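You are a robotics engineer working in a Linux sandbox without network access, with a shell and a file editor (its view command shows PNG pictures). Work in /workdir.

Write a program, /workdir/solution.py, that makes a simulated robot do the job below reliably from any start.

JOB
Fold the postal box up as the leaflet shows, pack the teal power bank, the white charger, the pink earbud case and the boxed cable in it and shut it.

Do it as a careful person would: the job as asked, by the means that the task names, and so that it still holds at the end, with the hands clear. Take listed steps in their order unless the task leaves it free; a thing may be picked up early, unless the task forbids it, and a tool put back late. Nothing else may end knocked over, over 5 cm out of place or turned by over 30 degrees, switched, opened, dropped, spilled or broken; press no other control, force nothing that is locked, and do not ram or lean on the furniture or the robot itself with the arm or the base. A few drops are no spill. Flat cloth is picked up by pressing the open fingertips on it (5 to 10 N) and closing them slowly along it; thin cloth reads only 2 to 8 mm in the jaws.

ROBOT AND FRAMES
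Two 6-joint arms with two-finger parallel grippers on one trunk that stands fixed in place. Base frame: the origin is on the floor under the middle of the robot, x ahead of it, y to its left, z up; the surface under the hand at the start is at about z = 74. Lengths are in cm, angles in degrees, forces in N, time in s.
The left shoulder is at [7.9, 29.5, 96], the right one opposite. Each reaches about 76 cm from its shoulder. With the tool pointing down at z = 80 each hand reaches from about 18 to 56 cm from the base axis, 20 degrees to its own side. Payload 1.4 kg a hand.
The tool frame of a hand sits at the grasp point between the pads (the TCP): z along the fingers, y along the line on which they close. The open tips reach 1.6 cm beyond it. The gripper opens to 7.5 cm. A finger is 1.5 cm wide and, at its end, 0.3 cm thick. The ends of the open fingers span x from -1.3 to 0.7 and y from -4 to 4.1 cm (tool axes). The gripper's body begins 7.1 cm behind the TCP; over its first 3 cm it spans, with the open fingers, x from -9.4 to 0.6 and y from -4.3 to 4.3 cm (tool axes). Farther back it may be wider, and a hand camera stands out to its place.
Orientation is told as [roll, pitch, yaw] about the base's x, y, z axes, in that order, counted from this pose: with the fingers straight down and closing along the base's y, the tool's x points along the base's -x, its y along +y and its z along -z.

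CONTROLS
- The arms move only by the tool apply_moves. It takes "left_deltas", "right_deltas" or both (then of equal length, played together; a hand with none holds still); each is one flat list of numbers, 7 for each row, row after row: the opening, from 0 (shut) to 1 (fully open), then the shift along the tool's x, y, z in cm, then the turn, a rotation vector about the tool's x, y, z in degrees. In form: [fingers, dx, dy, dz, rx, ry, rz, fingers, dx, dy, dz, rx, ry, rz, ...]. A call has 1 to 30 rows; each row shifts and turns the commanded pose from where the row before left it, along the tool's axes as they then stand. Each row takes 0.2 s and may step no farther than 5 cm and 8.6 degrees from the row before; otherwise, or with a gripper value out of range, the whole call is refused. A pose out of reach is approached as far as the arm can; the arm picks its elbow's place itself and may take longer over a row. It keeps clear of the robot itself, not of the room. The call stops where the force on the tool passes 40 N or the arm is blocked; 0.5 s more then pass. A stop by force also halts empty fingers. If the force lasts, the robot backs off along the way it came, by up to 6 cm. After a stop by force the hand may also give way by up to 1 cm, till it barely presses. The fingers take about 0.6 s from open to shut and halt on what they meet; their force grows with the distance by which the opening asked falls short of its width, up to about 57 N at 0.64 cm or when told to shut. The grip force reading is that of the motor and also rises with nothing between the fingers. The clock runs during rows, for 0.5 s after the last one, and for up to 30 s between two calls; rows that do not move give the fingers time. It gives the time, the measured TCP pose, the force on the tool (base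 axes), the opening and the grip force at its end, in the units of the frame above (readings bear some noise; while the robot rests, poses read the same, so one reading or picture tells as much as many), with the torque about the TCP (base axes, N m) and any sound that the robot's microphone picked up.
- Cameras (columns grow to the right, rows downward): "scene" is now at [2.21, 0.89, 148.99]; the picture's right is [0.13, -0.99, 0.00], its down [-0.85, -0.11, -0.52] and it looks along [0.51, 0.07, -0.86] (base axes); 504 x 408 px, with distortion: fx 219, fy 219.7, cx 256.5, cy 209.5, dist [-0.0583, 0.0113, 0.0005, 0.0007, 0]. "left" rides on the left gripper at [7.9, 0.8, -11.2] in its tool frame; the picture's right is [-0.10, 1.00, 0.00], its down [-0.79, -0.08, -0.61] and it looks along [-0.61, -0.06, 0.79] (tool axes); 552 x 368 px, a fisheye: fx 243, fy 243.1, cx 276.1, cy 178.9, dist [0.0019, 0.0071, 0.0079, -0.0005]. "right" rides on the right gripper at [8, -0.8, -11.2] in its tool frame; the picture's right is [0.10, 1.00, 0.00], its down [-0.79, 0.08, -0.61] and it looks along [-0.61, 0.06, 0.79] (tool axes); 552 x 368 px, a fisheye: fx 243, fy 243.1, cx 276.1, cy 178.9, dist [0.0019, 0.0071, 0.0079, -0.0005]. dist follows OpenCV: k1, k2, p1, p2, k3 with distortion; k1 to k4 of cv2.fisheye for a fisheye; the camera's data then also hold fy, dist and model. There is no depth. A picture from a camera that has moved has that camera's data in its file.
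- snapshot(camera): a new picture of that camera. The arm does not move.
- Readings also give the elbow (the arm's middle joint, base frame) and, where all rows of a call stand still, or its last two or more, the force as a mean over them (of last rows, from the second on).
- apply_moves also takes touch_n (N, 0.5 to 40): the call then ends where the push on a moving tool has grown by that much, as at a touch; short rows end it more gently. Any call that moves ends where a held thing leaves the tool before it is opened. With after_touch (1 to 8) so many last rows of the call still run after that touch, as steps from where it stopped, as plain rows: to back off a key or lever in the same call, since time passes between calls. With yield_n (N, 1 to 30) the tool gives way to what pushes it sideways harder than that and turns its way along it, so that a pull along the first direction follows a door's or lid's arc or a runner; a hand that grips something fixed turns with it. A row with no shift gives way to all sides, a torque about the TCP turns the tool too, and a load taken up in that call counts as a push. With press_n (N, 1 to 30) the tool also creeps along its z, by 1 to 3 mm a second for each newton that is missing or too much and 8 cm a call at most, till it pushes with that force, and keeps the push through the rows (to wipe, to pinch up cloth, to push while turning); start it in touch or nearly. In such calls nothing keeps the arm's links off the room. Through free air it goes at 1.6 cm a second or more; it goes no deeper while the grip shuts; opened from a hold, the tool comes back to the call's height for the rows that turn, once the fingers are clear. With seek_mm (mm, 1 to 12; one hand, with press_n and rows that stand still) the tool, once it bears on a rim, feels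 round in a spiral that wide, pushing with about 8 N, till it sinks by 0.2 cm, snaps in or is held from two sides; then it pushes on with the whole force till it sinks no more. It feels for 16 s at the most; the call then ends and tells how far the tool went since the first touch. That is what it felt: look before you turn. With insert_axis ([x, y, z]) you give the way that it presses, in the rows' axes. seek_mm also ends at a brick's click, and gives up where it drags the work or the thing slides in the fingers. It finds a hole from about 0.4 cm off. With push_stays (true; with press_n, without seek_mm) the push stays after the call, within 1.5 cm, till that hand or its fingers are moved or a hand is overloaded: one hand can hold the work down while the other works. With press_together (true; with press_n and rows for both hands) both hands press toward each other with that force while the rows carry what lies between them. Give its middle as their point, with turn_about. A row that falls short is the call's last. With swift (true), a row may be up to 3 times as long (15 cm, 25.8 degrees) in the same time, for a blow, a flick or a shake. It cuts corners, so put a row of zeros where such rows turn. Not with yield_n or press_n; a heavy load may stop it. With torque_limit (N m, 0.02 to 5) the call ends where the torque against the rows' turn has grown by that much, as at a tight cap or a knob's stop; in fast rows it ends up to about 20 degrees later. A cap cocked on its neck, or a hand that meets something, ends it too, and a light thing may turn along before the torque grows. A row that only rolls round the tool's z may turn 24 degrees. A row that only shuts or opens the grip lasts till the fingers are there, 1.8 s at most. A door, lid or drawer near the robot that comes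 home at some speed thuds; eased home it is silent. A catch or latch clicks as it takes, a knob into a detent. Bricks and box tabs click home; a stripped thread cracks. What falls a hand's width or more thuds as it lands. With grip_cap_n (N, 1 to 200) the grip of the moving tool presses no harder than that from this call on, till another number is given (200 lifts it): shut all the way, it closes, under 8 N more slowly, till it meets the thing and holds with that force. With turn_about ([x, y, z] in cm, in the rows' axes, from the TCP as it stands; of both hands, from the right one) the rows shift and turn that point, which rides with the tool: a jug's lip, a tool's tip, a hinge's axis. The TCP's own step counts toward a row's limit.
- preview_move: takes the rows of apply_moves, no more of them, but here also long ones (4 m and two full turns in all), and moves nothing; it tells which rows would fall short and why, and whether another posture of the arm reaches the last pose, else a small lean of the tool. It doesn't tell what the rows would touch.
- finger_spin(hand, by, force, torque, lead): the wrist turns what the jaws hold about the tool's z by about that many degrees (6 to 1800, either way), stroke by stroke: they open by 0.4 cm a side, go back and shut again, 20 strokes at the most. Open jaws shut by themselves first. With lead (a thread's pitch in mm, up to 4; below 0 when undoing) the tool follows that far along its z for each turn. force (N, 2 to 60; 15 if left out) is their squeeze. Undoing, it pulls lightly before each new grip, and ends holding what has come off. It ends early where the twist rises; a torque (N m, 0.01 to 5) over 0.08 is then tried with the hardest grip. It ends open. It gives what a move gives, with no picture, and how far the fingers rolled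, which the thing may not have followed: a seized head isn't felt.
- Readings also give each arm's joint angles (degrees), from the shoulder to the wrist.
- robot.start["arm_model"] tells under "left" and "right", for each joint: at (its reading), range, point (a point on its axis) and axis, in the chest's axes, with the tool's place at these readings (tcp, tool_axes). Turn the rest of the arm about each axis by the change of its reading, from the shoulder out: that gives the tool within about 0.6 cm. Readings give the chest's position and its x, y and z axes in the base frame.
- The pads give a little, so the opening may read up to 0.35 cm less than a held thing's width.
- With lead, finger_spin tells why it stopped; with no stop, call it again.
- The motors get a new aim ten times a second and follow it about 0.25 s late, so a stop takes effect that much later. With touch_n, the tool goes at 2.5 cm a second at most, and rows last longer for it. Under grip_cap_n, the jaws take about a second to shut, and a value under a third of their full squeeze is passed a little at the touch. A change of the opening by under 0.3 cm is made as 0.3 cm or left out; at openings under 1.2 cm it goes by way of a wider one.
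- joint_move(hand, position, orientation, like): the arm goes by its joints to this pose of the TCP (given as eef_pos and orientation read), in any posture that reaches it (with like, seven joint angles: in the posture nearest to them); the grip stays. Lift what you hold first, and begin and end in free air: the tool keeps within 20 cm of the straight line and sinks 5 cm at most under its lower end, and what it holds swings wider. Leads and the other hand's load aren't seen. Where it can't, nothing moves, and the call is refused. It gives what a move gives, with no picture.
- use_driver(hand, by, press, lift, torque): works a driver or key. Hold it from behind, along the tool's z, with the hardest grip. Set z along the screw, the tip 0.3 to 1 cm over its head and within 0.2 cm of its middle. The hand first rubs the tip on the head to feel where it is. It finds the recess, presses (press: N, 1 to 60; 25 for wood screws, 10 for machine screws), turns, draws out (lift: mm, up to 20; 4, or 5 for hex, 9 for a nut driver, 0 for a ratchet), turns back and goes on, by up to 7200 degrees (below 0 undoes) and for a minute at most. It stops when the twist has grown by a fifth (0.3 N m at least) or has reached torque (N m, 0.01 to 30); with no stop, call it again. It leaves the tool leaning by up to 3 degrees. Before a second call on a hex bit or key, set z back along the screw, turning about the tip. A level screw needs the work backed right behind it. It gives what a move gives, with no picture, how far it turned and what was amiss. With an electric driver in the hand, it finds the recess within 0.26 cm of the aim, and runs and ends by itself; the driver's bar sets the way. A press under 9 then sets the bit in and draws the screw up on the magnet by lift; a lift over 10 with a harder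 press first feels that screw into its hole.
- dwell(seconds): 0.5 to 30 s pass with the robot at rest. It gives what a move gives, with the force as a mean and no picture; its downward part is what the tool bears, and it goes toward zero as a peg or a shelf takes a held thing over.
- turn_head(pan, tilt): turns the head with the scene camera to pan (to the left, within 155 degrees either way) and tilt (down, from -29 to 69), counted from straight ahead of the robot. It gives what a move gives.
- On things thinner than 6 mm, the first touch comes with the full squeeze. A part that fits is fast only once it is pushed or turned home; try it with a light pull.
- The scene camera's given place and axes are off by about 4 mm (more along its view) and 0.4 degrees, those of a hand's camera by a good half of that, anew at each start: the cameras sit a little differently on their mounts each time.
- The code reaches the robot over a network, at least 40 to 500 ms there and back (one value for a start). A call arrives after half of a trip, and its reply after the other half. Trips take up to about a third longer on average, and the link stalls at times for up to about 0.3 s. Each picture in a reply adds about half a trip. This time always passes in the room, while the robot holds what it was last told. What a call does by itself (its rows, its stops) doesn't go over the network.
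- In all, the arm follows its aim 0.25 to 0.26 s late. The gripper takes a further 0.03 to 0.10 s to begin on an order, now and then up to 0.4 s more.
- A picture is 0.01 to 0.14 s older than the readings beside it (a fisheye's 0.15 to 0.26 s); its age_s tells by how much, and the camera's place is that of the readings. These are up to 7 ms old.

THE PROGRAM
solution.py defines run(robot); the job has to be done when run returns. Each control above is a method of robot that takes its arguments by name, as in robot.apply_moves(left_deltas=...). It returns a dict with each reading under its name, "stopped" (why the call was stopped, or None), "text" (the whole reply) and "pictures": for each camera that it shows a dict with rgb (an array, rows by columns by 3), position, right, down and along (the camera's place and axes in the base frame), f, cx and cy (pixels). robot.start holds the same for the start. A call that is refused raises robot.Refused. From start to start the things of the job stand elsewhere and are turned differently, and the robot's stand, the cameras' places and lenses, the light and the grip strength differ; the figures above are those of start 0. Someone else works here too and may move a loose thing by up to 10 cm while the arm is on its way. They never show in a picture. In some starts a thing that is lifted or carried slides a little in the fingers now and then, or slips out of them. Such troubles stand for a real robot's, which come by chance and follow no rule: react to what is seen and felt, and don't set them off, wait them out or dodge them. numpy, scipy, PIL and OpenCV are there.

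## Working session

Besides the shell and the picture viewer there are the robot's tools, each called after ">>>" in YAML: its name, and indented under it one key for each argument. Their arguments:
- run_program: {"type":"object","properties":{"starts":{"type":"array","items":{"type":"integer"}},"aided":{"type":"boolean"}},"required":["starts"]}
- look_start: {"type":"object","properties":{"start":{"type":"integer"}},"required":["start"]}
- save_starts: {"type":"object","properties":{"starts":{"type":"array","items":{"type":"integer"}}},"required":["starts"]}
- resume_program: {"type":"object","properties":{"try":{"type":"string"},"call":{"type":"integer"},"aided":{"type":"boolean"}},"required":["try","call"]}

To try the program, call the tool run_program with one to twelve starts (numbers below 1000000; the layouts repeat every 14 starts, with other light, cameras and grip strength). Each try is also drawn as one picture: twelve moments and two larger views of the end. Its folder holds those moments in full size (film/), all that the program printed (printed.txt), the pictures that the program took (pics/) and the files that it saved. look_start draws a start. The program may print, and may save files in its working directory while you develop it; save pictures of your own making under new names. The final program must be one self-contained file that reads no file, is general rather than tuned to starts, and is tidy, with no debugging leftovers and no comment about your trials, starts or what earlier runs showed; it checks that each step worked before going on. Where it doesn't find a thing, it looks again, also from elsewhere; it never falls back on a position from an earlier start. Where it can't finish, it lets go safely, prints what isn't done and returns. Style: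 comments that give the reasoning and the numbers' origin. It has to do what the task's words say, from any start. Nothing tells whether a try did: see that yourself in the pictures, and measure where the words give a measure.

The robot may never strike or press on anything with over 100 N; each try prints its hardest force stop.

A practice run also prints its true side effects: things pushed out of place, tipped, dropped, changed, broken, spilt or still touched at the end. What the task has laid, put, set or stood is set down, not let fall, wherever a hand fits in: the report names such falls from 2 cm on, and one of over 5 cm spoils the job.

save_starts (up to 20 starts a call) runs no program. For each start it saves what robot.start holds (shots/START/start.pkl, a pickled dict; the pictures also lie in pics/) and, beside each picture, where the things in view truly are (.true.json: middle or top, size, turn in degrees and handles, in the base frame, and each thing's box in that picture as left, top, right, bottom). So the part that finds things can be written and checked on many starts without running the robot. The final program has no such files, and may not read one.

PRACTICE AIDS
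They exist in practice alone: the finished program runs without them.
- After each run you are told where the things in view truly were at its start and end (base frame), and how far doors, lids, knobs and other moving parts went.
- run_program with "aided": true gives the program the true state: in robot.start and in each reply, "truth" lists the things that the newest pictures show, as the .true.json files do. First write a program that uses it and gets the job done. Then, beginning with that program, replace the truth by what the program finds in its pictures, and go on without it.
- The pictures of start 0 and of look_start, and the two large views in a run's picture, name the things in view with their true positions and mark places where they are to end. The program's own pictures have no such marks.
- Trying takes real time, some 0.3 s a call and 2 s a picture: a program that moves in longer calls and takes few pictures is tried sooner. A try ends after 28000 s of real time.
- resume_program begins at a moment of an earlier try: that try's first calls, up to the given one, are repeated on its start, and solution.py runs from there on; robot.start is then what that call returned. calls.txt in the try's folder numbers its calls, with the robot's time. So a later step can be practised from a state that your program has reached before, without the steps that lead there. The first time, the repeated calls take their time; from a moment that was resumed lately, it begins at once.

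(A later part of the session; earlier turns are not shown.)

View /workdir/tmp/o.png

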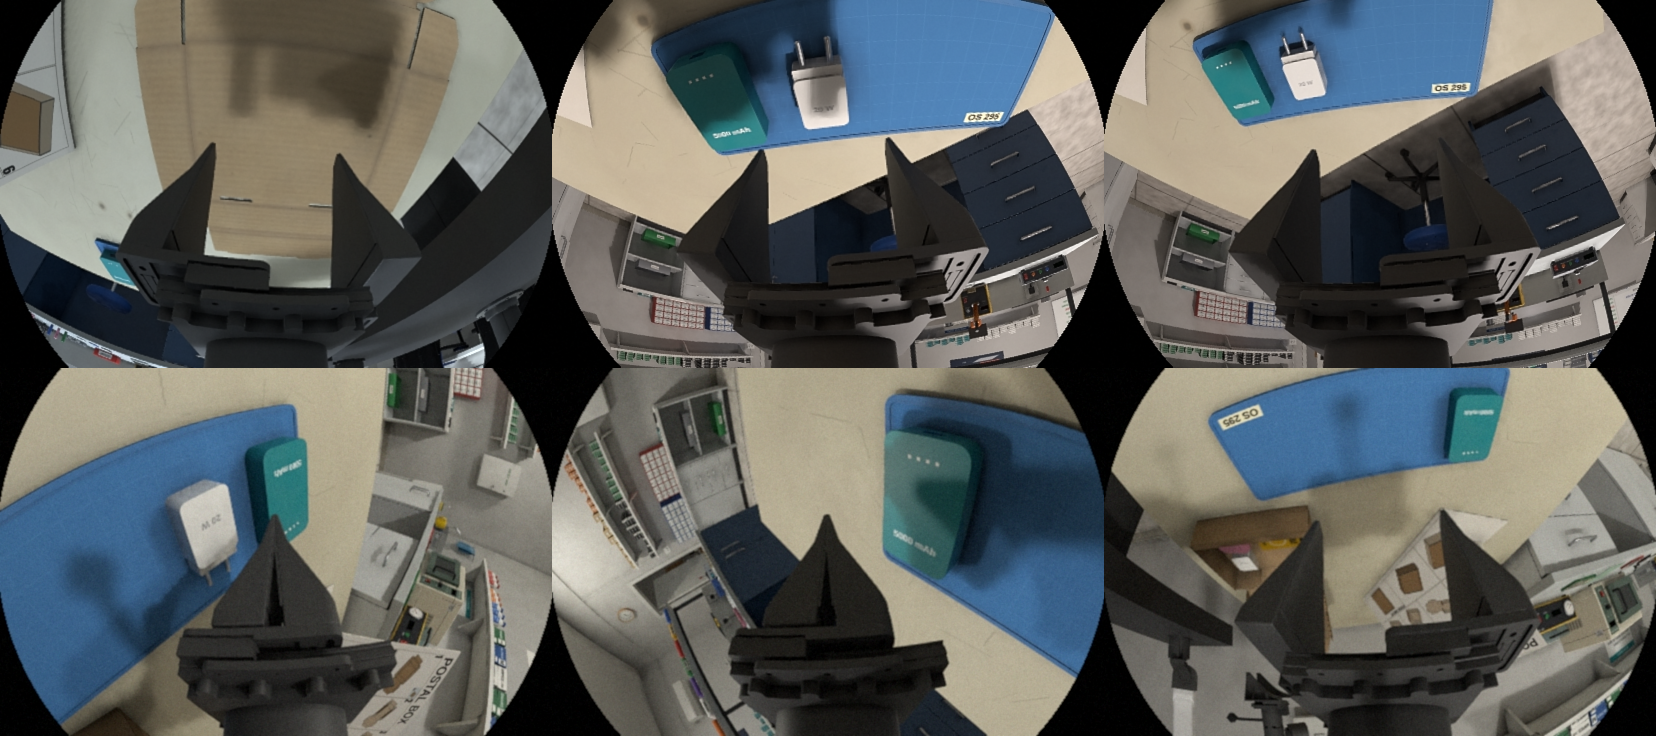

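```bash
cd /workdir; wc -l src/*.py; cat mk.sh; cat tmp/sub.py; cat src/a_geom.py
```

```text
   105 src/a_geom.py
   473 src/b_see.py
   190 src/c_move.py
   223 src/d_crease.py
   265 src/k_job.py
   390 src/m_fold.py
   181 src/p_pack.py
    74 src/t_run.py
   157 src/y_dev.py
  2058 total
#!/bin/bash
# mk.sh experiment.py : builds solution.py from the parts and an experiment
cd /workdir; cat src/[a-x]_*.py src/y_dev.py $1 > solution.py; python -m py_compile solution.py
def sub(f,a,b):
    f='/workdir/src/'+f
    s=open(f).read(); assert s.count(a)==1,(f,a,s.count(a)); open(f,'w').write(s.replace(a,b))
import copy
import re

import cv2
import numpy as np
from scipy import ndimage
from scipy.spatial import distance
from scipy.spatial.transform import Rotation

# ---------------------------------------------------------------- geometry

X, Y, Z = np.eye(3)
TABLE = 74.0            # height of the work surface, as the task gives it
TIP = 1.6               # the fingertips reach this far beyond the TCP
SPAN = 7.5              # full opening of the gripper
DOWN = np.diag([-1., 1., -1.])      # tool axes at orientation [0, 0, 0]
SHOULDER = {'left': np.array([6., 30., 96.]), 'right': np.array([6., -30., 96.])}


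def sin(deg):
    return np.sin(np.radians(deg))


def cos(deg):
    return np.cos(np.radians(deg))


def unit(v):
    return v / np.maximum(np.linalg.norm(v, axis=-1, keepdims=True), 1e-9)


def turn(vector):
    """Rotation matrix of a rotation vector given in degrees."""
    return Rotation.from_rotvec(vector, degrees=True).as_matrix()


def turn_of(matrix):
    return Rotation.from_matrix(matrix).as_rotvec(degrees=True)


def wrist(hand, p, R):
    """The wrist's centre, from the first joint's axis (lengths from arm_model)."""
    return p - 16.63 * R[:, 2] - 4.4 * R[:, 0] - SHOULDER[hand]


def joints(hand, p, R):
    """Joint angles for a tool pose, the reach that the arm has left (cm), and each joint's
    line as a point and an axis."""
    side = 1 if hand == 'right' else -1
    w, z = wrist(hand, p, R), R[:, 2]
    out = unit(w * [1, 1, 0])
    across = np.cross(Z, out)
    pitch = np.degrees(np.arctan2(z @ out, z[2])) % 360
    sway = np.degrees(np.arcsin(np.clip(z @ across, -1, 1)))
    x, h = w @ out - 2 - 7.38 * sin(pitch), w[2] - 7.38 * cos(pitch)
    upper, fore, far = 26.4, 25.22, np.hypot(x, h)
    bend = np.degrees(np.arccos(np.clip((far**2 - upper**2 - fore**2) / (2 * upper * fore), -1, 1)))
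    lift = np.degrees(np.arctan2(x, h) - np.arctan2(fore * sin(bend), upper + fore * cos(bend)))
    front = cos(pitch) * out - sin(pitch) * Z
    roll = np.degrees(np.arctan2(front @ R[:, 1], front @ R[:, 0]))
    angles = [side * np.degrees(np.arctan2(w[1], w[0])), lift, bend + 13.75,
              pitch - lift - bend - 13.75, 90 - side * sway, -side * roll]
    points = [0 * Z, 2 * out, (2 + upper * sin(lift)) * out + upper * cos(lift) * Z, (2 + x) * out + h * Z, w, w]
    return np.array(angles), upper + fore - far, (SHOULDER[hand] + points, np.array([Z, across, across, across, front, z]))


def pushing(hand, p, R, point, force):
    """The pose to ask for so that the soft arm stays at (p, R) while its `point` exerts `force`."""
    points, axes = joints(hand, p, R)[2]
    torques = np.sum(axes * np.cross(point - points, force), axis=1) / 100
    # degrees per N m, from the lag of the readings behind the command under load
    spins = axes * (torques * [0.16, 0.14, 0.17, 1.9, 1.9, 1.9])[:, None]
    return p + np.radians(np.cross(spins, p - points).sum(axis=0)), turn(spins.sum(axis=0)) @ R


def ease(hand, p, R):
    """Degrees between a pose and the nearest joint limit; negative if out of reach."""
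    q, spare, _ = joints(hand, p, R)
    if spare <= 0:
        return 5 * spare
    return min(np.min(q - [-148, -88, 14, -88, 2, -118]), np.min([173, 118, 175, 88, 178, 118] - q))


# Balls that stand for an arm where the robot keeps the two apart, fitted to preview_move's
# answers: link (0 forearm, 1 wrist, 2 hand), centre in that link's axes, radius.
BALLS = np.array([(0, -2.8, 5.6, 2, 1.9), (0, -8, 0, 4, 3.5), (0, 1.7, 0, -1.1, 4.7), (1, -5.4, 0, -3.1, 3.2),
                  (1, 0.4, 0, 6.7, 3.4), (1, -1.9, 0, -0.4, 3.6), (2, -4.7, 0, -15.1, 3.3), (2, -8, 0, -9.6, 2.6),
                  (2, -6.7, 5.3, -9, 1.2), (2, -6.7, -5.3, -9, 1.2), (2, -2.6, 0, -6.3, 2.8), (2, 0, 0, 0.5, 1.3),
                  (2, 8.5, 0, -12, 2), (2, 3.9, 0, -12, 1.2)])


def balls(hand, p, R):
    points, axes = joints(hand, p, R)[2]
    links = [(points[k], np.c_[a, axes[1], np.cross(a, axes[1])])
             for k in (3, 4) for a in [unit(points[k] - points[k - 1])]] + [(p, R)]
    return np.array([links[int(b[0])][0] + links[int(b[0])][1] @ b[1:4] for b in BALLS])


def gap(one, other):
    """Room (cm) between an arm's balls and the other arm's, the robot's table-high base and
    the arm's own post; the last two are fitted like the balls, but only to 2 cm."""
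    x, y, z = one.T
    base = np.hypot(np.maximum(x - 16.8, 0), np.maximum(z - 86.6, 0))
    post = np.hypot(np.hypot(x - 3.8, abs(y) - 30), np.maximum(z - 96, 0)) - 7.3
    return np.min(np.c_[distance.cdist(one, other) - BALLS[:, 4], base - 1, post - 1] - BALLS[:, 4:])
```

```bash
cd /workdir; cat src/b_see.py
```

```text
# ---------------------------------------------------------------- the blank
# Its own frame: origin on the table under the middle of the floor panel, u across (away
# from the robot), v along it toward the front wall, z up. Sizes in cm, read off rectified
# pictures of the flat blank. A panel: parent, a point of its crease, outward way, outline.

CARD = 0.27
FRONT, BACK, HIGH = 8.64, -8.68, 4.95       # the floor's creases; the height of the lid's


def mirrored(half):
    return half + [(-u, v) for u, v in reversed(half)]


PANELS = {
    'floor': (None, (0, 0), (0, 1), mirrored([(9.15, -8.68), (9.15, 8.64)])),
    'front wall': ('floor', (0, 8.64), (0, 1), mirrored([(9.3, 8.64), (9.3, 13.44)])),
    'wall top': ('front wall', (0, 13.44), (0, 1), mirrored([(9.0, 13.44), (9.0, 14.12)])),
    'inner wall': ('wall top', (0, 14.12), (0, 1), mirrored(
        [(9.0, 14.12), (8.67, 18.62), (6.8, 18.62), (6.6, 18.95), (3.6, 18.95), (3.4, 18.62)])),
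    'back wall': ('floor', (0, -8.68), (0, -1), mirrored([(9.3, -8.68), (9.3, -13.49)])),
    'lid': ('back wall', (0, -13.49), (0, -1), mirrored([(8.85, -13.49), (8.85, -29.8)])),
    'tuck': ('lid', (0, -29.8), (0, -1), mirrored([(8.35, -29.8), (7.1, -33.9)])),
}
for _end, _s in (('near', -1), ('far', 1)):
    for _name, _parent, _crease, _out, _outline in (
            ('side', 'floor', (9.15, 0), (_s, 0), [(9.15, -8.4), (14.0, -8.4), (14.0, 8.3), (9.15, 8.3)]),
            ('front ear', _end + ' side', (11.6, 8.31), (0, 1),
             [(9.6, 8.3), (13.85, 8.3), (13.85, 12.1), (12.8, 14.2), (9.6, 14.2)]),
            ('back ear', _end + ' side', (11.6, -8.31), (0, -1),
             [(9.6, -8.4), (13.85, -8.4), (13.85, -12.0), (12.8, -14.0), (9.6, -14.0)]),
            ('wing', 'lid', (8.74, -22.5), (_s, 0),
             [(8.74, -14.15), (10.25, -14.9), (11.25, -16.0), (12.7, -18.6), (12.7, -27.67), (8.74, -29.1)])):
        PANELS[f'{_end} {_name}'] = (_parent, (_s * _crease[0], _crease[1]), _out,
                                     [(_s * u, v) for u, v in _outline])


def rim(outline, step=0.7):
    """Points round a flat outline, at half the card's thickness, and their tangents."""
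    corners = np.array([(u, v, CARD / 2) for u, v in outline])
    points, tangents = [], []
    for a, b in zip(corners, np.roll(corners, -1, axis=0)):
        n = max(1, round(np.linalg.norm(b - a) / step))
        points += [a + (b - a) * (i + 0.5) / n for i in range(n)]
        tangents += [unit(b - a)] * n
    return np.array(points), np.array(tangents)


RIMS = {name: rim(panel[3]) for name, panel in PANELS.items()}
OWNER = np.concatenate([[name] * len(RIMS[name][0]) for name in PANELS])
SPLITS = np.flatnonzero(OWNER[1:] != OWNER[:-1]) + 1
CREASED = np.concatenate([abs((RIMS[name][0][:, :2] - crease) @ out) < 0.12 for name, (_, crease, out, _) in PANELS.items()])
FLAT_RIMS = np.concatenate([points for points, _ in RIMS.values()])
# a crease counts once, with its flap
DOUBLE = (OWNER == 'floor') | ~CREASED & (distance.cdist(FLAT_RIMS, FLAT_RIMS[CREASED & (OWNER != 'floor')]).min(axis=1) < 0.36)

# The things to pack. Length, width and height (of the charger, without its prongs) and how much
# of each corner is cut off; then the place on the box's floor: u, v and the heading of the long
# side. The places keep clear of the wings and the tuck flap, which come down inside the walls,
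# and leave gaps for the fingers. Last, the hue as a window of angles, and the least saturation.
ITEMS = {'teal power bank': ((9.2, 5.6, 2.0, 0.5), (2.7, -3.3, 180), (165, 199, 0.35)),
         'white charger': ((5.4, 3.6, 2.0, 0.3), (-5., -2.9, 90), None),
         'pink earbud case': ((5.6, 4.4, 2.1, 0.9), (-4., 3.9, 180), (300, 355, 0.22)),
         'boxed cable': ((7.0, 4.8, 1.8, 0.), (3.5, 3.2, 180), (69, 100, 0.5))}
TRAY = 0.7              # the tray's height


def about(axis, angle):
    return turn(np.multiply.outer(angle, axis))


class Blank:
    """Where the blank is believed to lie, how far each crease is bent, and how far it is
    tipped over the floor's front edge. With arrays for numbers it is many guesses at once."""

    def __init__(self, x, y, yaw, bent=None, tilt=0.):
        self.x, self.y, self.yaw, self.tilt = x, y, yaw, tilt
        self.bent = dict(bent or dict.fromkeys(PANELS, 0.))
        self.R = about(Z, yaw) @ about(-X, tilt)
        self.origin = np.stack([x, y, TABLE + 0 * x], -1) + FRONT * (about(Z, yaw) - self.R)[..., 1]

    def axes(self):
        return self.R

    def world(self, point):
        return np.asarray(point, float) @ self.R.T + self.origin

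    def local(self, point):
        return (point - self.origin) @ self.R

    def frames(self):
        """For each panel, the turn and shift that take flat coordinates to the base frame."""
        frames = {None: (self.R, self.origin)}
        for name, (parent, crease, out, _) in PANELS.items():
            R, t = frames[parent]
            pivot, bend = np.array([*crease, CARD / 2]), about([out[1], -out[0], 0], self.bent[name])
            frames[name] = (R @ bend, t + (R @ (pivot - bend @ pivot)[..., None])[..., 0])
        return frames

    def rims(self):
        """The points of all panels' rims, their tangents and the panels' normals, in the base frame."""
        frames, parts = self.frames(), []
        for name, (points, tangents) in RIMS.items():
            R, t = frames[name][0].swapaxes(-1, -2), frames[name][1][..., None, :]
            parts.append((points @ R + t, tangents @ R, (0 * points + Z) @ R))
        return [np.concatenate(part, axis=-2) for part in zip(*parts)]

    def hides(self, eye, points):
        """Whether some panel stands between the eye and each point."""
        hidden, frames = np.zeros(len(points), bool), self.frames()
        for name, panel in PANELS.items():
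            R, t = frames[name]
            start, rays = (eye - t) @ R, (points - eye) @ R
            share = (CARD / 2 - start[2]) / (rays[:, 2] + 1e-9)
            hit, corners = start[:2] + share[:, None] * rays[:, :2], cv2.convexHull(np.float32(panel[3]))[:, 0]
            inward = unit(np.roll(corners, -1, axis=0) - corners)[:, ::-1] * [-1, 1]
            hidden |= ((share > 0) & ((1 - share) * abs(rays[:, 2]) > 0.2)
                       & (np.sum((hit[:, None] - corners) * inward, axis=2).min(axis=1) > -0.1))
        return hidden


# ---------------------------------------------------------------- pictures

APEX = (0.46, 0.19)      # where a fingertip's point shows: tool x, and y beyond the pad
COARSE = 4               # pixels to a cell where whole silhouettes are compared


def sample(image, uv, order=1):
    return ndimage.map_coordinates(image, [uv[..., 1], uv[..., 0]], order=order)


def grid(xs, ys, z):
    return np.stack(np.meshgrid(xs, ys, [z], indexing='ij'), -1)[:, :, 0].astype(float)


class View:
    """One picture. A hand's camera rides on the tool, whose true pose differs from the one
    read by a turn `skew` (degrees) about the TCP and a shift `slip` (cm); the camera sits
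    `mount` (cm, tool axes) off its given place. `tints` gathers the table's colour as this
    camera renders it; `limbs` are points of the arms that may be in the way."""

    def __init__(self, picture, tints, limbs=(), tool=None, opening=SPAN, skew=(0, 0, 0), slip=(0, 0, 0), mount=(0, 0, 0)):
        self.picture, self.tool, self.opening = picture, tool, opening
        self.limbs = limbs  #D
        self.skew, self.slip, self.mount = (np.array(v, float) for v in (skew, slip, mount))
        self.rgb = np.asarray(picture['rgb'], np.float32)
        log = np.log(cv2.GaussianBlur(self.rgb, (0, 0), 0.9) + 2)
        self.light, self.open = log.mean(axis=2), self.open_pixels()
        # log(red / green) and log(green / blue) ignore shadows
        red, yellow = log[..., 0] - log[..., 1], log[..., 1] - log[..., 2]
        uv = self.project(grid(np.arange(33, 57), np.arange(-36, 37), TABLE))
        spots = np.array([sample(image, uv, 0) for image in (red, yellow, self.light, self.open)]).reshape(4, -1).T
        spots = spots[(abs(spots[:, 0] - 0.04) < 0.07) & (abs(spots[:, 1] - 0.135) < 0.085) & (spots[:, 2] > 4) & (spots[:, 3] > 0)]
        if len(spots) > 80:
            tints.append(np.median(spots[:, :2], axis=0))
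        tint = np.median(tints, axis=0) if tints else (0.04, 0.135)
        self.red, self.yellow = red - tint[0], yellow - tint[1]
        # lit card lies 0.14 and 0.16 from the table, shaded card up to thrice as far the same way
        astray = abs(self.yellow - 1.25 * self.red)
        self.card = (np.clip((self.red + self.yellow - 0.04) / 0.22, 0, 1) * np.clip(3 - 10 * astray, 0, 1)
                     * np.clip(3 * (self.light - np.log(12)), 0, 1))
        # fine detail, which is strongest on the card's corrugated edges
        self.busy = cv2.GaussianBlur(abs(self.light - cv2.GaussianBlur(self.light, (0, 0), 2)), (0, 0), 1.5)
        # within 7 cm of an arm, only card and table can be trusted to be what they seem
        self.armless = np.ones_like(self.open)
        for point in limbs:
            size = picture['f'] * 7 / np.linalg.norm(point - self.camera()[0])
            cv2.circle(self.armless, np.int32(self.project(point[None])[0].clip(-2000, 2000)), int(size), 0, -1)
        table = (abs(self.red) < 0.06) & (abs(self.yellow) < 0.07) & (self.light > np.log(40))
        self.clear = np.maximum(np.maximum(self.card, table), self.armless * (astray < 0.3)) * self.open

    def camera(self):
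        axes = np.array([self.picture[k] for k in ('right', 'down', 'along')], float).T
        place = np.array(self.picture['position'], float)
        if self.tool is None:
            return place, axes
        E = turn(self.skew)
        return self.tool[0] + self.slip + E @ (place - self.tool[0] + self.tool[1] @ self.mount), E @ axes

    def project(self, points):
        place, axes = self.camera()
        c, k = self.picture, self.picture['dist']
        x, y, z = np.moveaxis((points - place[..., None, :]) @ axes, -1, 0)
        if c['model'] == 'fisheye':
            r = np.maximum(np.hypot(x, y), 1e-9)
            angle = np.arctan2(r, z)
            a2 = np.minimum(angle**2, 2.)
            gain = angle / r * (1 + a2 * (k[0] + a2 * (k[1] + a2 * (k[2] + a2 * k[3]))))
            x, y = x * gain, y * gain
        else:
            x, y = x / np.maximum(z, 1.), y / np.maximum(z, 1.)
            r2 = np.minimum(x * x + y * y, 4.)
            gain = 1 + r2 * (k[0] + r2 * (k[1] + r2 * k[4]))
            x, y = (x * gain + 2 * k[2] * x * y + k[3] * (r2 + 2 * x * x),
                    y * gain + k[2] * (r2 + 2 * y * y) + 2 * k[3] * x * y)
        return np.stack([c['f'] * x + c['cx'], c['fy'] * y + c['cy']], axis=-1)

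    def on_tool(self, points):
        return self.tool[0] + self.slip + np.array(points, float) @ (turn(self.skew) @ self.tool[1]).T

    def open_pixels(self):
        """1 where the picture shows the room, 0 on its border and on the camera's own gripper."""
        mask = np.zeros(self.rgb.shape[:2], np.float32)
        mask[3:-3, 3:-3] = 1
        if self.tool is not None:
            rows, columns = np.indices(mask.shape) - np.array([self.picture['cy'], self.picture['cx']])[:, None, None]
            mask[(np.hypot(rows, columns) > 266) | (rows > 66) & (abs(columns) < 160)] = 0
            for side in (-1, 1):
                # a finger is a wedge that grows from its tip to 10 cm by 2 cm at its root
                wedge = [(x, side * (self.opening / 2 + y), TIP + 0.15 - depth) for depth in (0, 2, 5, 9)
                         for x in (0.9, -0.2 - depth) for y in (-0.15, 0.5 + 0.22 * depth)]
                cv2.fillConvexPoly(mask, cv2.convexHull(np.int32(self.project(self.on_tool(wedge)).round())), 0)
        return mask

    def find_mount(self):
        """The camera's offset on the open gripper, from where the fingertips show; or None."""
        tips = self.on_tool([[APEX[0], s * (self.opening / 2 + APEX[1]), TIP] for s in (-1, 1)])
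        found = []
        for u, v in self.project(tips):
            patch = cv2.resize(cv2.getRectSubPix(self.rgb.mean(axis=2), (40, 40), (u, v + 6)), (160, 160))
            dark, bright = np.percentile(patch[110:], 15), np.median(patch[:20])
            labels, _ = ndimage.label(patch < (dark + bright) / 2)
            rows, columns = np.nonzero(labels == np.argmax(np.bincount(labels[140:].ravel())[1:]) + 1) if labels[140:].any() else ((), ())
            if bright < dark + 25 or len(rows) == 0 or rows.min() < 8:
                return None
            top = rows < rows.min() + 10
            found.append([u + (columns[top].mean() - 79.5) / 4, v + 6 + (rows[top].mean() - 79.5) / 4])
        axes = turn(self.skew) @ self.tool[1]
        J = np.stack([(self.project(tips - 0.1 * a) - self.project(tips)).ravel() / 0.1 for a in axes.T], axis=1)
        miss = (found - self.project(tips)).ravel()
        offset = np.linalg.solve(J.T @ J + 2 * np.eye(3), J.T @ miss)
        return self.mount + offset if np.abs(miss - J @ offset).max() < 1.2 else None


def silhouette(uv, shape, scale=1):
    """The pixels that the panels cover, given those of their rims' points."""
    mask = np.zeros(shape, np.uint8)
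    for part in np.split(np.int32(16 * ((uv + 0.5) / scale - 0.5)), SPLITS):
        cv2.fillPoly(mask, [part], 1, shift=4)
    return mask


def search(score, spread, seed=0):
    """Where `score` is highest: guesses are drawn round zero, then round the best of each
    draw (the cross-entropy method)."""
    random, mean, cover = np.random.default_rng(seed), 0. * spread, np.diag(spread**2.)
    for _ in range(12):
        guesses = random.multivariate_normal(mean, cover, 64)
        best = guesses[np.argsort(-score(guesses))[:10]]
        cover, mean = 0.45 * cover + 0.55 * np.cov(best.T) + 0.3 * np.outer(*[best.mean(axis=0) - mean] * 2), best.mean(axis=0)
    return mean


class Marks:
    """The rim points that a picture should show: on the silhouette, as an edge against other
    card, or as a dark line (a shallow crease, or a sheet seen edge-on)."""

    def __init__(self, view, blank):
        (points, tangents, normals), eye = blank.rims(), view.camera()[0]
        uv = view.project(points)
        covered = silhouette(uv, view.light.shape)
        keep = np.flatnonzero(~DOUBLE & (sample(view.open, uv, 0) > 0))
        keep = keep[~blank.hides(eye, points[keep])]
        points, tangents, normals, uv = points[keep], tangents[keep], normals[keep], uv[keep]
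        across = unit(view.project(points + 0.2 * tangents) - uv)[:, ::-1] * [1, -1]
        ahead, behind = (np.any([sample(covered, uv + k * s * across, 0) for k in (3, 6)], axis=0) for s in (1, -1))
        across *= np.where(ahead, -1, 1)[:, None]
        thick = np.sum((view.project(points + normals * CARD / 2) - uv) * across, axis=1)
        width = abs(np.sum((view.project(points + 0.45 * np.cross(normals, tangents)) - uv) * across, axis=1))
        self.view, self.index, self.across, self.cut = view, keep, across, ~CREASED[keep]
        self.outer, self.thin = ahead ^ behind, ~ahead & ~behind
        flat = ahead & behind & ~self.cut & np.array([abs(blank.bent[name]) < 45 for name in OWNER[keep]], bool)
        self.line = np.where(self.thin, abs(thick) + 3, width * flat)
        # a silhouette runs along the card's outermost face, a crease along the nearer one
        self.face = np.where(self.outer, np.sign(thick), np.sign(np.sum((eye - points) * normals, axis=1)) * ~self.cut * ~self.thin)
        self.uv = uv + (thick * self.face)[:, None] * across
        # crowded marks, as on an edge seen end-on, say no more than one every few pixels
        crowd = np.maximum(1 - distance.cdist(uv, uv) / 7, 0).sum(axis=1)
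        # the wall top's two creases lie too close together to tell apart
        faint = flat & ((width < 2.2) | np.isin(OWNER[keep], ('wall top', 'inner wall')))
        self.weight = np.where(self.outer | self.thin, 1, 0.6) * ~faint / crowd

    def offsets(self, blank):
        """How far along their normals the marks move for other guesses."""
        points, _, normals = (part[..., self.index, :] for part in blank.rims())
        return np.sum((self.view.project(points + normals * self.face[:, None] * CARD / 2) - self.uv) * self.across, axis=-1)

    def match(self, reach):
        """How far along its normal each mark finds its edge or line, and how clearly (0 to 1);
        the latter is NaN where something dark is in the way."""
        offsets, normal = np.arange(-reach, reach + 1.), self.across[:, None]

        def profile(image, beside=0.):
            path = self.uv[:, None] + (np.arange(-reach - 3, reach + 4.) + beside)[..., None] * normal
            values = np.mean([sample(image, path + t * normal[..., ::-1] * [1, -1]) for t in (-2, 0, 2)], axis=0)
            threes = (values[:, :-2] + values[:, 1:-1] + values[:, 2:]) / 3
            return threes[:, :-4], values[:, 3:-3], threes[:, 4:]

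        card, light, clear, busy = (profile(image) for image in (self.view.card, self.view.light, self.view.clear, self.view.busy))
        left, right = (profile(self.view.light, s * self.line[:, None])[1] for s in (-1, 1))
        groove, inside = (left + right) / 2 - light[1] - 0.3 * abs(left - right), np.minimum(card[0], card[2]) > 0.6
        shade = abs(light[0] - light[2])
        # a crease is some 6 % darker than the card on both sides, a wall 25 % or more
        step = np.select([kind[:, None] for kind in (self.outer, self.thin, self.line > 0, self.cut)], [
            (card[0] - card[2]) * np.minimum(2 * clear[2], 1), 2.5 * groove, np.maximum(16 * groove * (groove < 0.2), 4 * shade) * inside,
            (14 * busy[1] + shade) * inside], 4 * shade * inside)
        at = np.argmax(np.minimum(step, 0.7 + 0.1 * step) * (1 - 0.4 * (offsets / reach)**2), axis=1)
        near = np.clip(at[:, None] + np.arange(-2, 3), 0, 2 * reach)
        top = np.take_along_axis(step, near, axis=1)
        weight = np.maximum(top - 0.6 * top.max(axis=1, keepdims=True), 1e-6)
        sure = np.clip(2.5 * top.max(axis=1) - 0.6, 0, 1)
        blocked = (sure < 0.5) & (np.minimum(clear[0], clear[2])[:, reach] < 0.4)
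        return np.sum(weight * near, axis=1) / weight.sum(axis=1) - reach, np.where(blocked, np.nan, sure)

    def agreement(self):
        """The weight of the marks that lie on their edges, and of those that could."""
        miss, sure = self.match(3)
        return np.nansum(self.weight * sure / (1 + (miss / 2)**4)), np.sum(self.weight[~np.isnan(sure)])


class Fit:
    """The blank as one picture shows it. `doubt` says how far each number of the `guess` may
    be off: 'place' (cm), 'yaw', 'tilt', the hand's 'skew' (degrees) and 'slip' (cm), and
    the creases by their names. All of these are searched and fitted together."""

    def __init__(self, view, guess, doubt):
        doubt = {'place': 1.5, 'yaw': 3, 'tilt': 0, 'skew': 1.5, 'slip': 0.3, **doubt}
        view = copy.copy(view)      # the fit corrects its pose
        self.view, self.guess, self.names = view, guess, [name for name in PANELS if doubt.get(name)]
        self.start = np.array([0, 0, guess.yaw, guess.tilt, *view.skew, *view.slip, *(guess.bent[n] for n in self.names)])
        self.spread = np.array([doubt[k] for k in ['place'] * 2 + ['yaw', 'tilt'] + ['skew'] * 3 + ['slip'] * 3 + self.names], float)
        shape = np.array(view.card.shape[::-1]) // COARSE
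        self.votes = cv2.resize(view.clear * (2 * view.card - 1), shape, interpolation=cv2.INTER_AREA)
        self.apart = ndimage.distance_transform_edt((view.card < 0.5) & (view.clear > 0.4))
        unknown, tries = np.flatnonzero(self.spread[10:] > 7), []
        small = [self.names[k] for k in unknown if self.names[k].endswith(('wing', 'ear'))]
        # right fits match 0.75 to 0.9 of their marks; the worse the best so far, the wider the search
        for seed, (width, enough) in enumerate(((0, 1), (1.2, 0.8), (1.7, 0.76), (2.4, 0.68), (4, 0.62), (6, 0))):
            z = search(self.overlap, width * (self.spread > 0), seed) if width else np.zeros(len(self.start))
            z, _ = self.refine(z, (9, 5), small)
            if width and self.spread[1] > 0.5:
                z = self.scan(z, 1, 0.35)       # the silhouette says least along the box
            for k in unknown:
                z = self.scan(z, 10 + k, 3.5)
            z, blur = self.refine(z, (6, 4, 3))
            on, of = Marks(view, self.apply(z)).agreement()
            tries.append((1.4 * on - 0.4 * of + self.overlap(z[None])[0], on / max(of, 15), z, blur))
            self.score, self.share, z, blur = max(tries, key=lambda one: one[0])
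            if self.share > enough:
                break
        self.blank, self.unsure = self.apply(z), dict(zip(self.names, (blur * self.spread)[10:]))

    def apply(self, z):
        """Set the view, and give the blank, that are `z` doubts away from the guess."""
        x = self.start + z * self.spread
        self.view.skew, self.view.slip = x[..., 4:7], x[..., 7:10]
        place = [self.guess.x, self.guess.y] + x[..., :2] @ about(Z, self.guess.yaw)[:2, :2].T
        return Blank(*place.T, x.T[2], {**self.guess.bent, **dict(zip(self.names, x.T[10:]))}, x.T[3])

    def overlap(self, zs):
        """How well guesses explain the picture's card: by the area they cover and, as a sheet
        seen edge-on has none, by how close their rims keep to it."""
        uvs = self.view.project(self.apply(zs).rims()[0])
        area = np.array([self.votes[silhouette(uv, self.votes.shape, COARSE) > 0].sum() for uv in uvs])
        stray = np.minimum(sample(self.apart, uvs[:, ~DOUBLE], 0), 12).sum(axis=1)
        return area / 6 - stray / 40 - 3 * np.log(1 + zs**2 / 2).sum(axis=1)

    def scan(self, z, k, stride):
        """Try one number at all values that its doubt allows: a flap that was just worked on, at any angle."""
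        most = 3.3 if self.spread[k] < 15 else 9
        values = np.arange(-most, most, stride / self.spread[k])
        values = values[abs(self.start[k] + values * self.spread[k] - 55) < 68]
        zs = np.tile(z, (1 + len(values), 1))
        zs[1:, k] = values
        edges = np.array([Marks(self.view, self.apply(trial)).agreement() for trial in zs]) @ [1.4, -0.4]
        return zs[np.argmax(edges + self.overlap(zs))]

    def refine(self, z, reaches, but=()):
        """Pull the marks, `but` those of some flaps, onto the picture's edges. Also gives what
        is left of each doubt."""
        for reach in reaches:
            marks = Marks(self.view, self.apply(z))
            miss, sure = marks.match(reach)
            sure = np.nan_to_num(sure) * ~np.isin(OWNER[marks.index], but)
            moves = marks.offsets(self.apply(z + 0.02 * np.eye(len(z) + 1, len(z))))
            J, step = (moves[:-1] - moves[-1]).T / 0.02, 0 * z
            for scale in np.array([0.6, 0.4, 0.3, 0.3, 0.3]) * reach + 0.6:
                # neighbours err alike, so a mark counts as if it were good to 1.5 pixels only
                weight = marks.weight * sure / (1 + ((miss - J @ step) / scale)**2)**2 / 1.5**2
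                prior = 1 / (1 + (z + step)**2 / 4)
                normal = J.T @ (J * weight[:, None]) + np.diag(prior)
                step = np.linalg.solve(normal, J.T @ (weight * miss) - prior * z)
            z = z + step
        return z, np.sqrt(np.diag(np.linalg.inv(normal)))


def best_fit(view, guess, doubt, states):
    """Where some creases may be in quite different `states`, each gets a fit of its own."""
    guesses = [Blank(guess.x, guess.y, guess.yaw, {**guess.bent, **state}, guess.tilt) for state in states]
    return max((Fit(view, one, doubt) for one in guesses), key=lambda fit: fit.score)


def table_edge(view, blank):
    """The x of the table's near edge: the last strong brightening on the way to the blank."""
    xs = np.arange(12, blank.x - 10, 0.25)
    light = sample(view.light, view.project(grid(xs, np.arange(-30, 12), TABLE)))
    rise = np.median(light[6:] - light[:-6], axis=1)
    steps = np.flatnonzero((rise == ndimage.maximum_filter1d(rise, 15)) & (rise > 0.35))
    return xs[3 + steps[-1]] if len(steps) else blank.x - 14


def tray_outline(view):
    """Points round the blue tray."""
    spots = grid(np.arange(20, 90, 0.5), np.arange(-10, 55, 0.5), TABLE + 0.6)
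    red, green, blue = (sample(view.rgb[..., k], view.project(spots)) for k in range(3))
    labels, count = ndimage.label(ndimage.binary_opening((blue > 1.6 * red) & (blue > 1.2 * green) & (green > 1.25 * red), iterations=1))
    if count == 0:
        raise Trouble('the tray is not to be seen')
    corners = cv2.boxPoints(cv2.minAreaRect(spots[labels == 1 + np.argmax(np.bincount(labels.ravel())[1:])][:, :2].astype(np.float32)))
    return np.linspace(corners, np.roll(corners, -1, axis=0), 30, axis=1).reshape(-1, 2)


def colour_votes(view, name):
    """For each pixel: 1 if it has a thing's colour, -1 if it has another, 0 if it can't tell."""
    red, yellow = view.red + 0.035, view.yellow + 0.115     # from white rather than from the table
    hue, saturation = np.degrees(np.arctan2(yellow, red)) % 360, np.hypot(red, yellow)
    if ITEMS[name][2]:
        low, high, least = ITEMS[name][2]
        like = np.float32((hue > low) & (hue < high) & (saturation > least) & (view.light > np.log(18)))
        unlike = 1 - like
    else:
        # the charger's top outshines the table; its sides take on the colour of what it lies on
        bright = np.clip((view.light - np.percentile(view.light[view.open > 0], 85) + 0.55) / 0.6, 0, 1)
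        like = np.float32(bright * (saturation < 0.075))
        unlike = 1. * ((saturation > 0.25) | (abs(view.red) < 0.04) & (abs(view.yellow) < 0.04) | (view.card > 0.8))
    like = cv2.morphologyEx(like, cv2.MORPH_CLOSE, np.ones((5, 5)))     # over the print
    return view.open * (like - unlike * (1 - like) * np.maximum(view.armless, view.light > np.log(70)))


def find_item(view, name, shape, near, support):
    """Look for a thing within 13 cm of the points `near`. `support` tells the height of its foot at
    a place. Gives how well it fits (up to 1), the middle of its foot and the heading of its long side."""
    (length, width, height, cut), votes, eye = shape, colour_votes(view, name), view.camera()[0]
    spots = grid(*(np.arange(min(along) - 15, max(along) + 15, 0.4) for along in np.transpose(near)), TABLE + 2.4)
    like = np.maximum(sample(votes, view.project(spots)), 0)
    blobs = ndimage.gaussian_filter(like, 3) - ndimage.gaussian_filter(like, 9)
    blobs *= distance.cdist(spots.reshape(-1, 3)[:, :2], near).min(axis=1).reshape(blobs.shape) < 13
    peaks = (blobs == ndimage.maximum_filter(blobs, 11)) & (blobs > 0.15)
    corners = np.array([(a * (length / 2 - cut * k), b * (width / 2 - cut * (1 - k))) for a in (-1, 1) for b in (-1, 1) for k in (0, 1)])
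    cell, found = 0.1, []
    for spot in spots[peaks][np.argsort(-blobs[peaks])[:3]]:
        # the picture as it falls on the plane of the thing's top
        top = support(spot) + height
        origin = (eye + (spot - eye) * (eye[2] - top) / (eye[2] - spot[2]))[:2] - 9
        plan = sample(votes, view.project(grid(*(origin[:, None] + np.arange(0, 18, cell)), top)))

        def covered(x, y, heading):
            rim = origin + 9 + [x, y] + corners @ about(Z, heading)[:2, :2].T
            foot = eye[:2] + (rim - eye[:2]) * (eye[2] - top) / (eye[2] - top + height)
            hull = cv2.convexHull(np.int32((np.r_[rim, foot] - origin)[:, ::-1] / cell + 0.5))
            return cv2.fillConvexPoly(np.zeros(plan.shape, np.uint8), hull, 1) > 0

        def score(guesses):
            return np.array([plan[covered(*guess)].sum() for guess in guesses])

        # a squarish thing also fits fairly well when turned by a right angle
        tries = [base + search(lambda more: score(base + more), np.array([0.8, 0.8, 20])) for base in np.outer((0, 60, 120), Z)]
        best = tries[np.argmax(score(tries))]
        inside = covered(*best)
        beside = ndimage.binary_dilation(inside, iterations=12) & ~inside
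        quality = min(plan[inside].mean(), 0.15 - plan[beside].mean())
        found.append((quality, np.array([*origin + 9 + best[:2], top - height]), best[2]))
    return max(found, key=lambda one: one[0], default=(0,))
```

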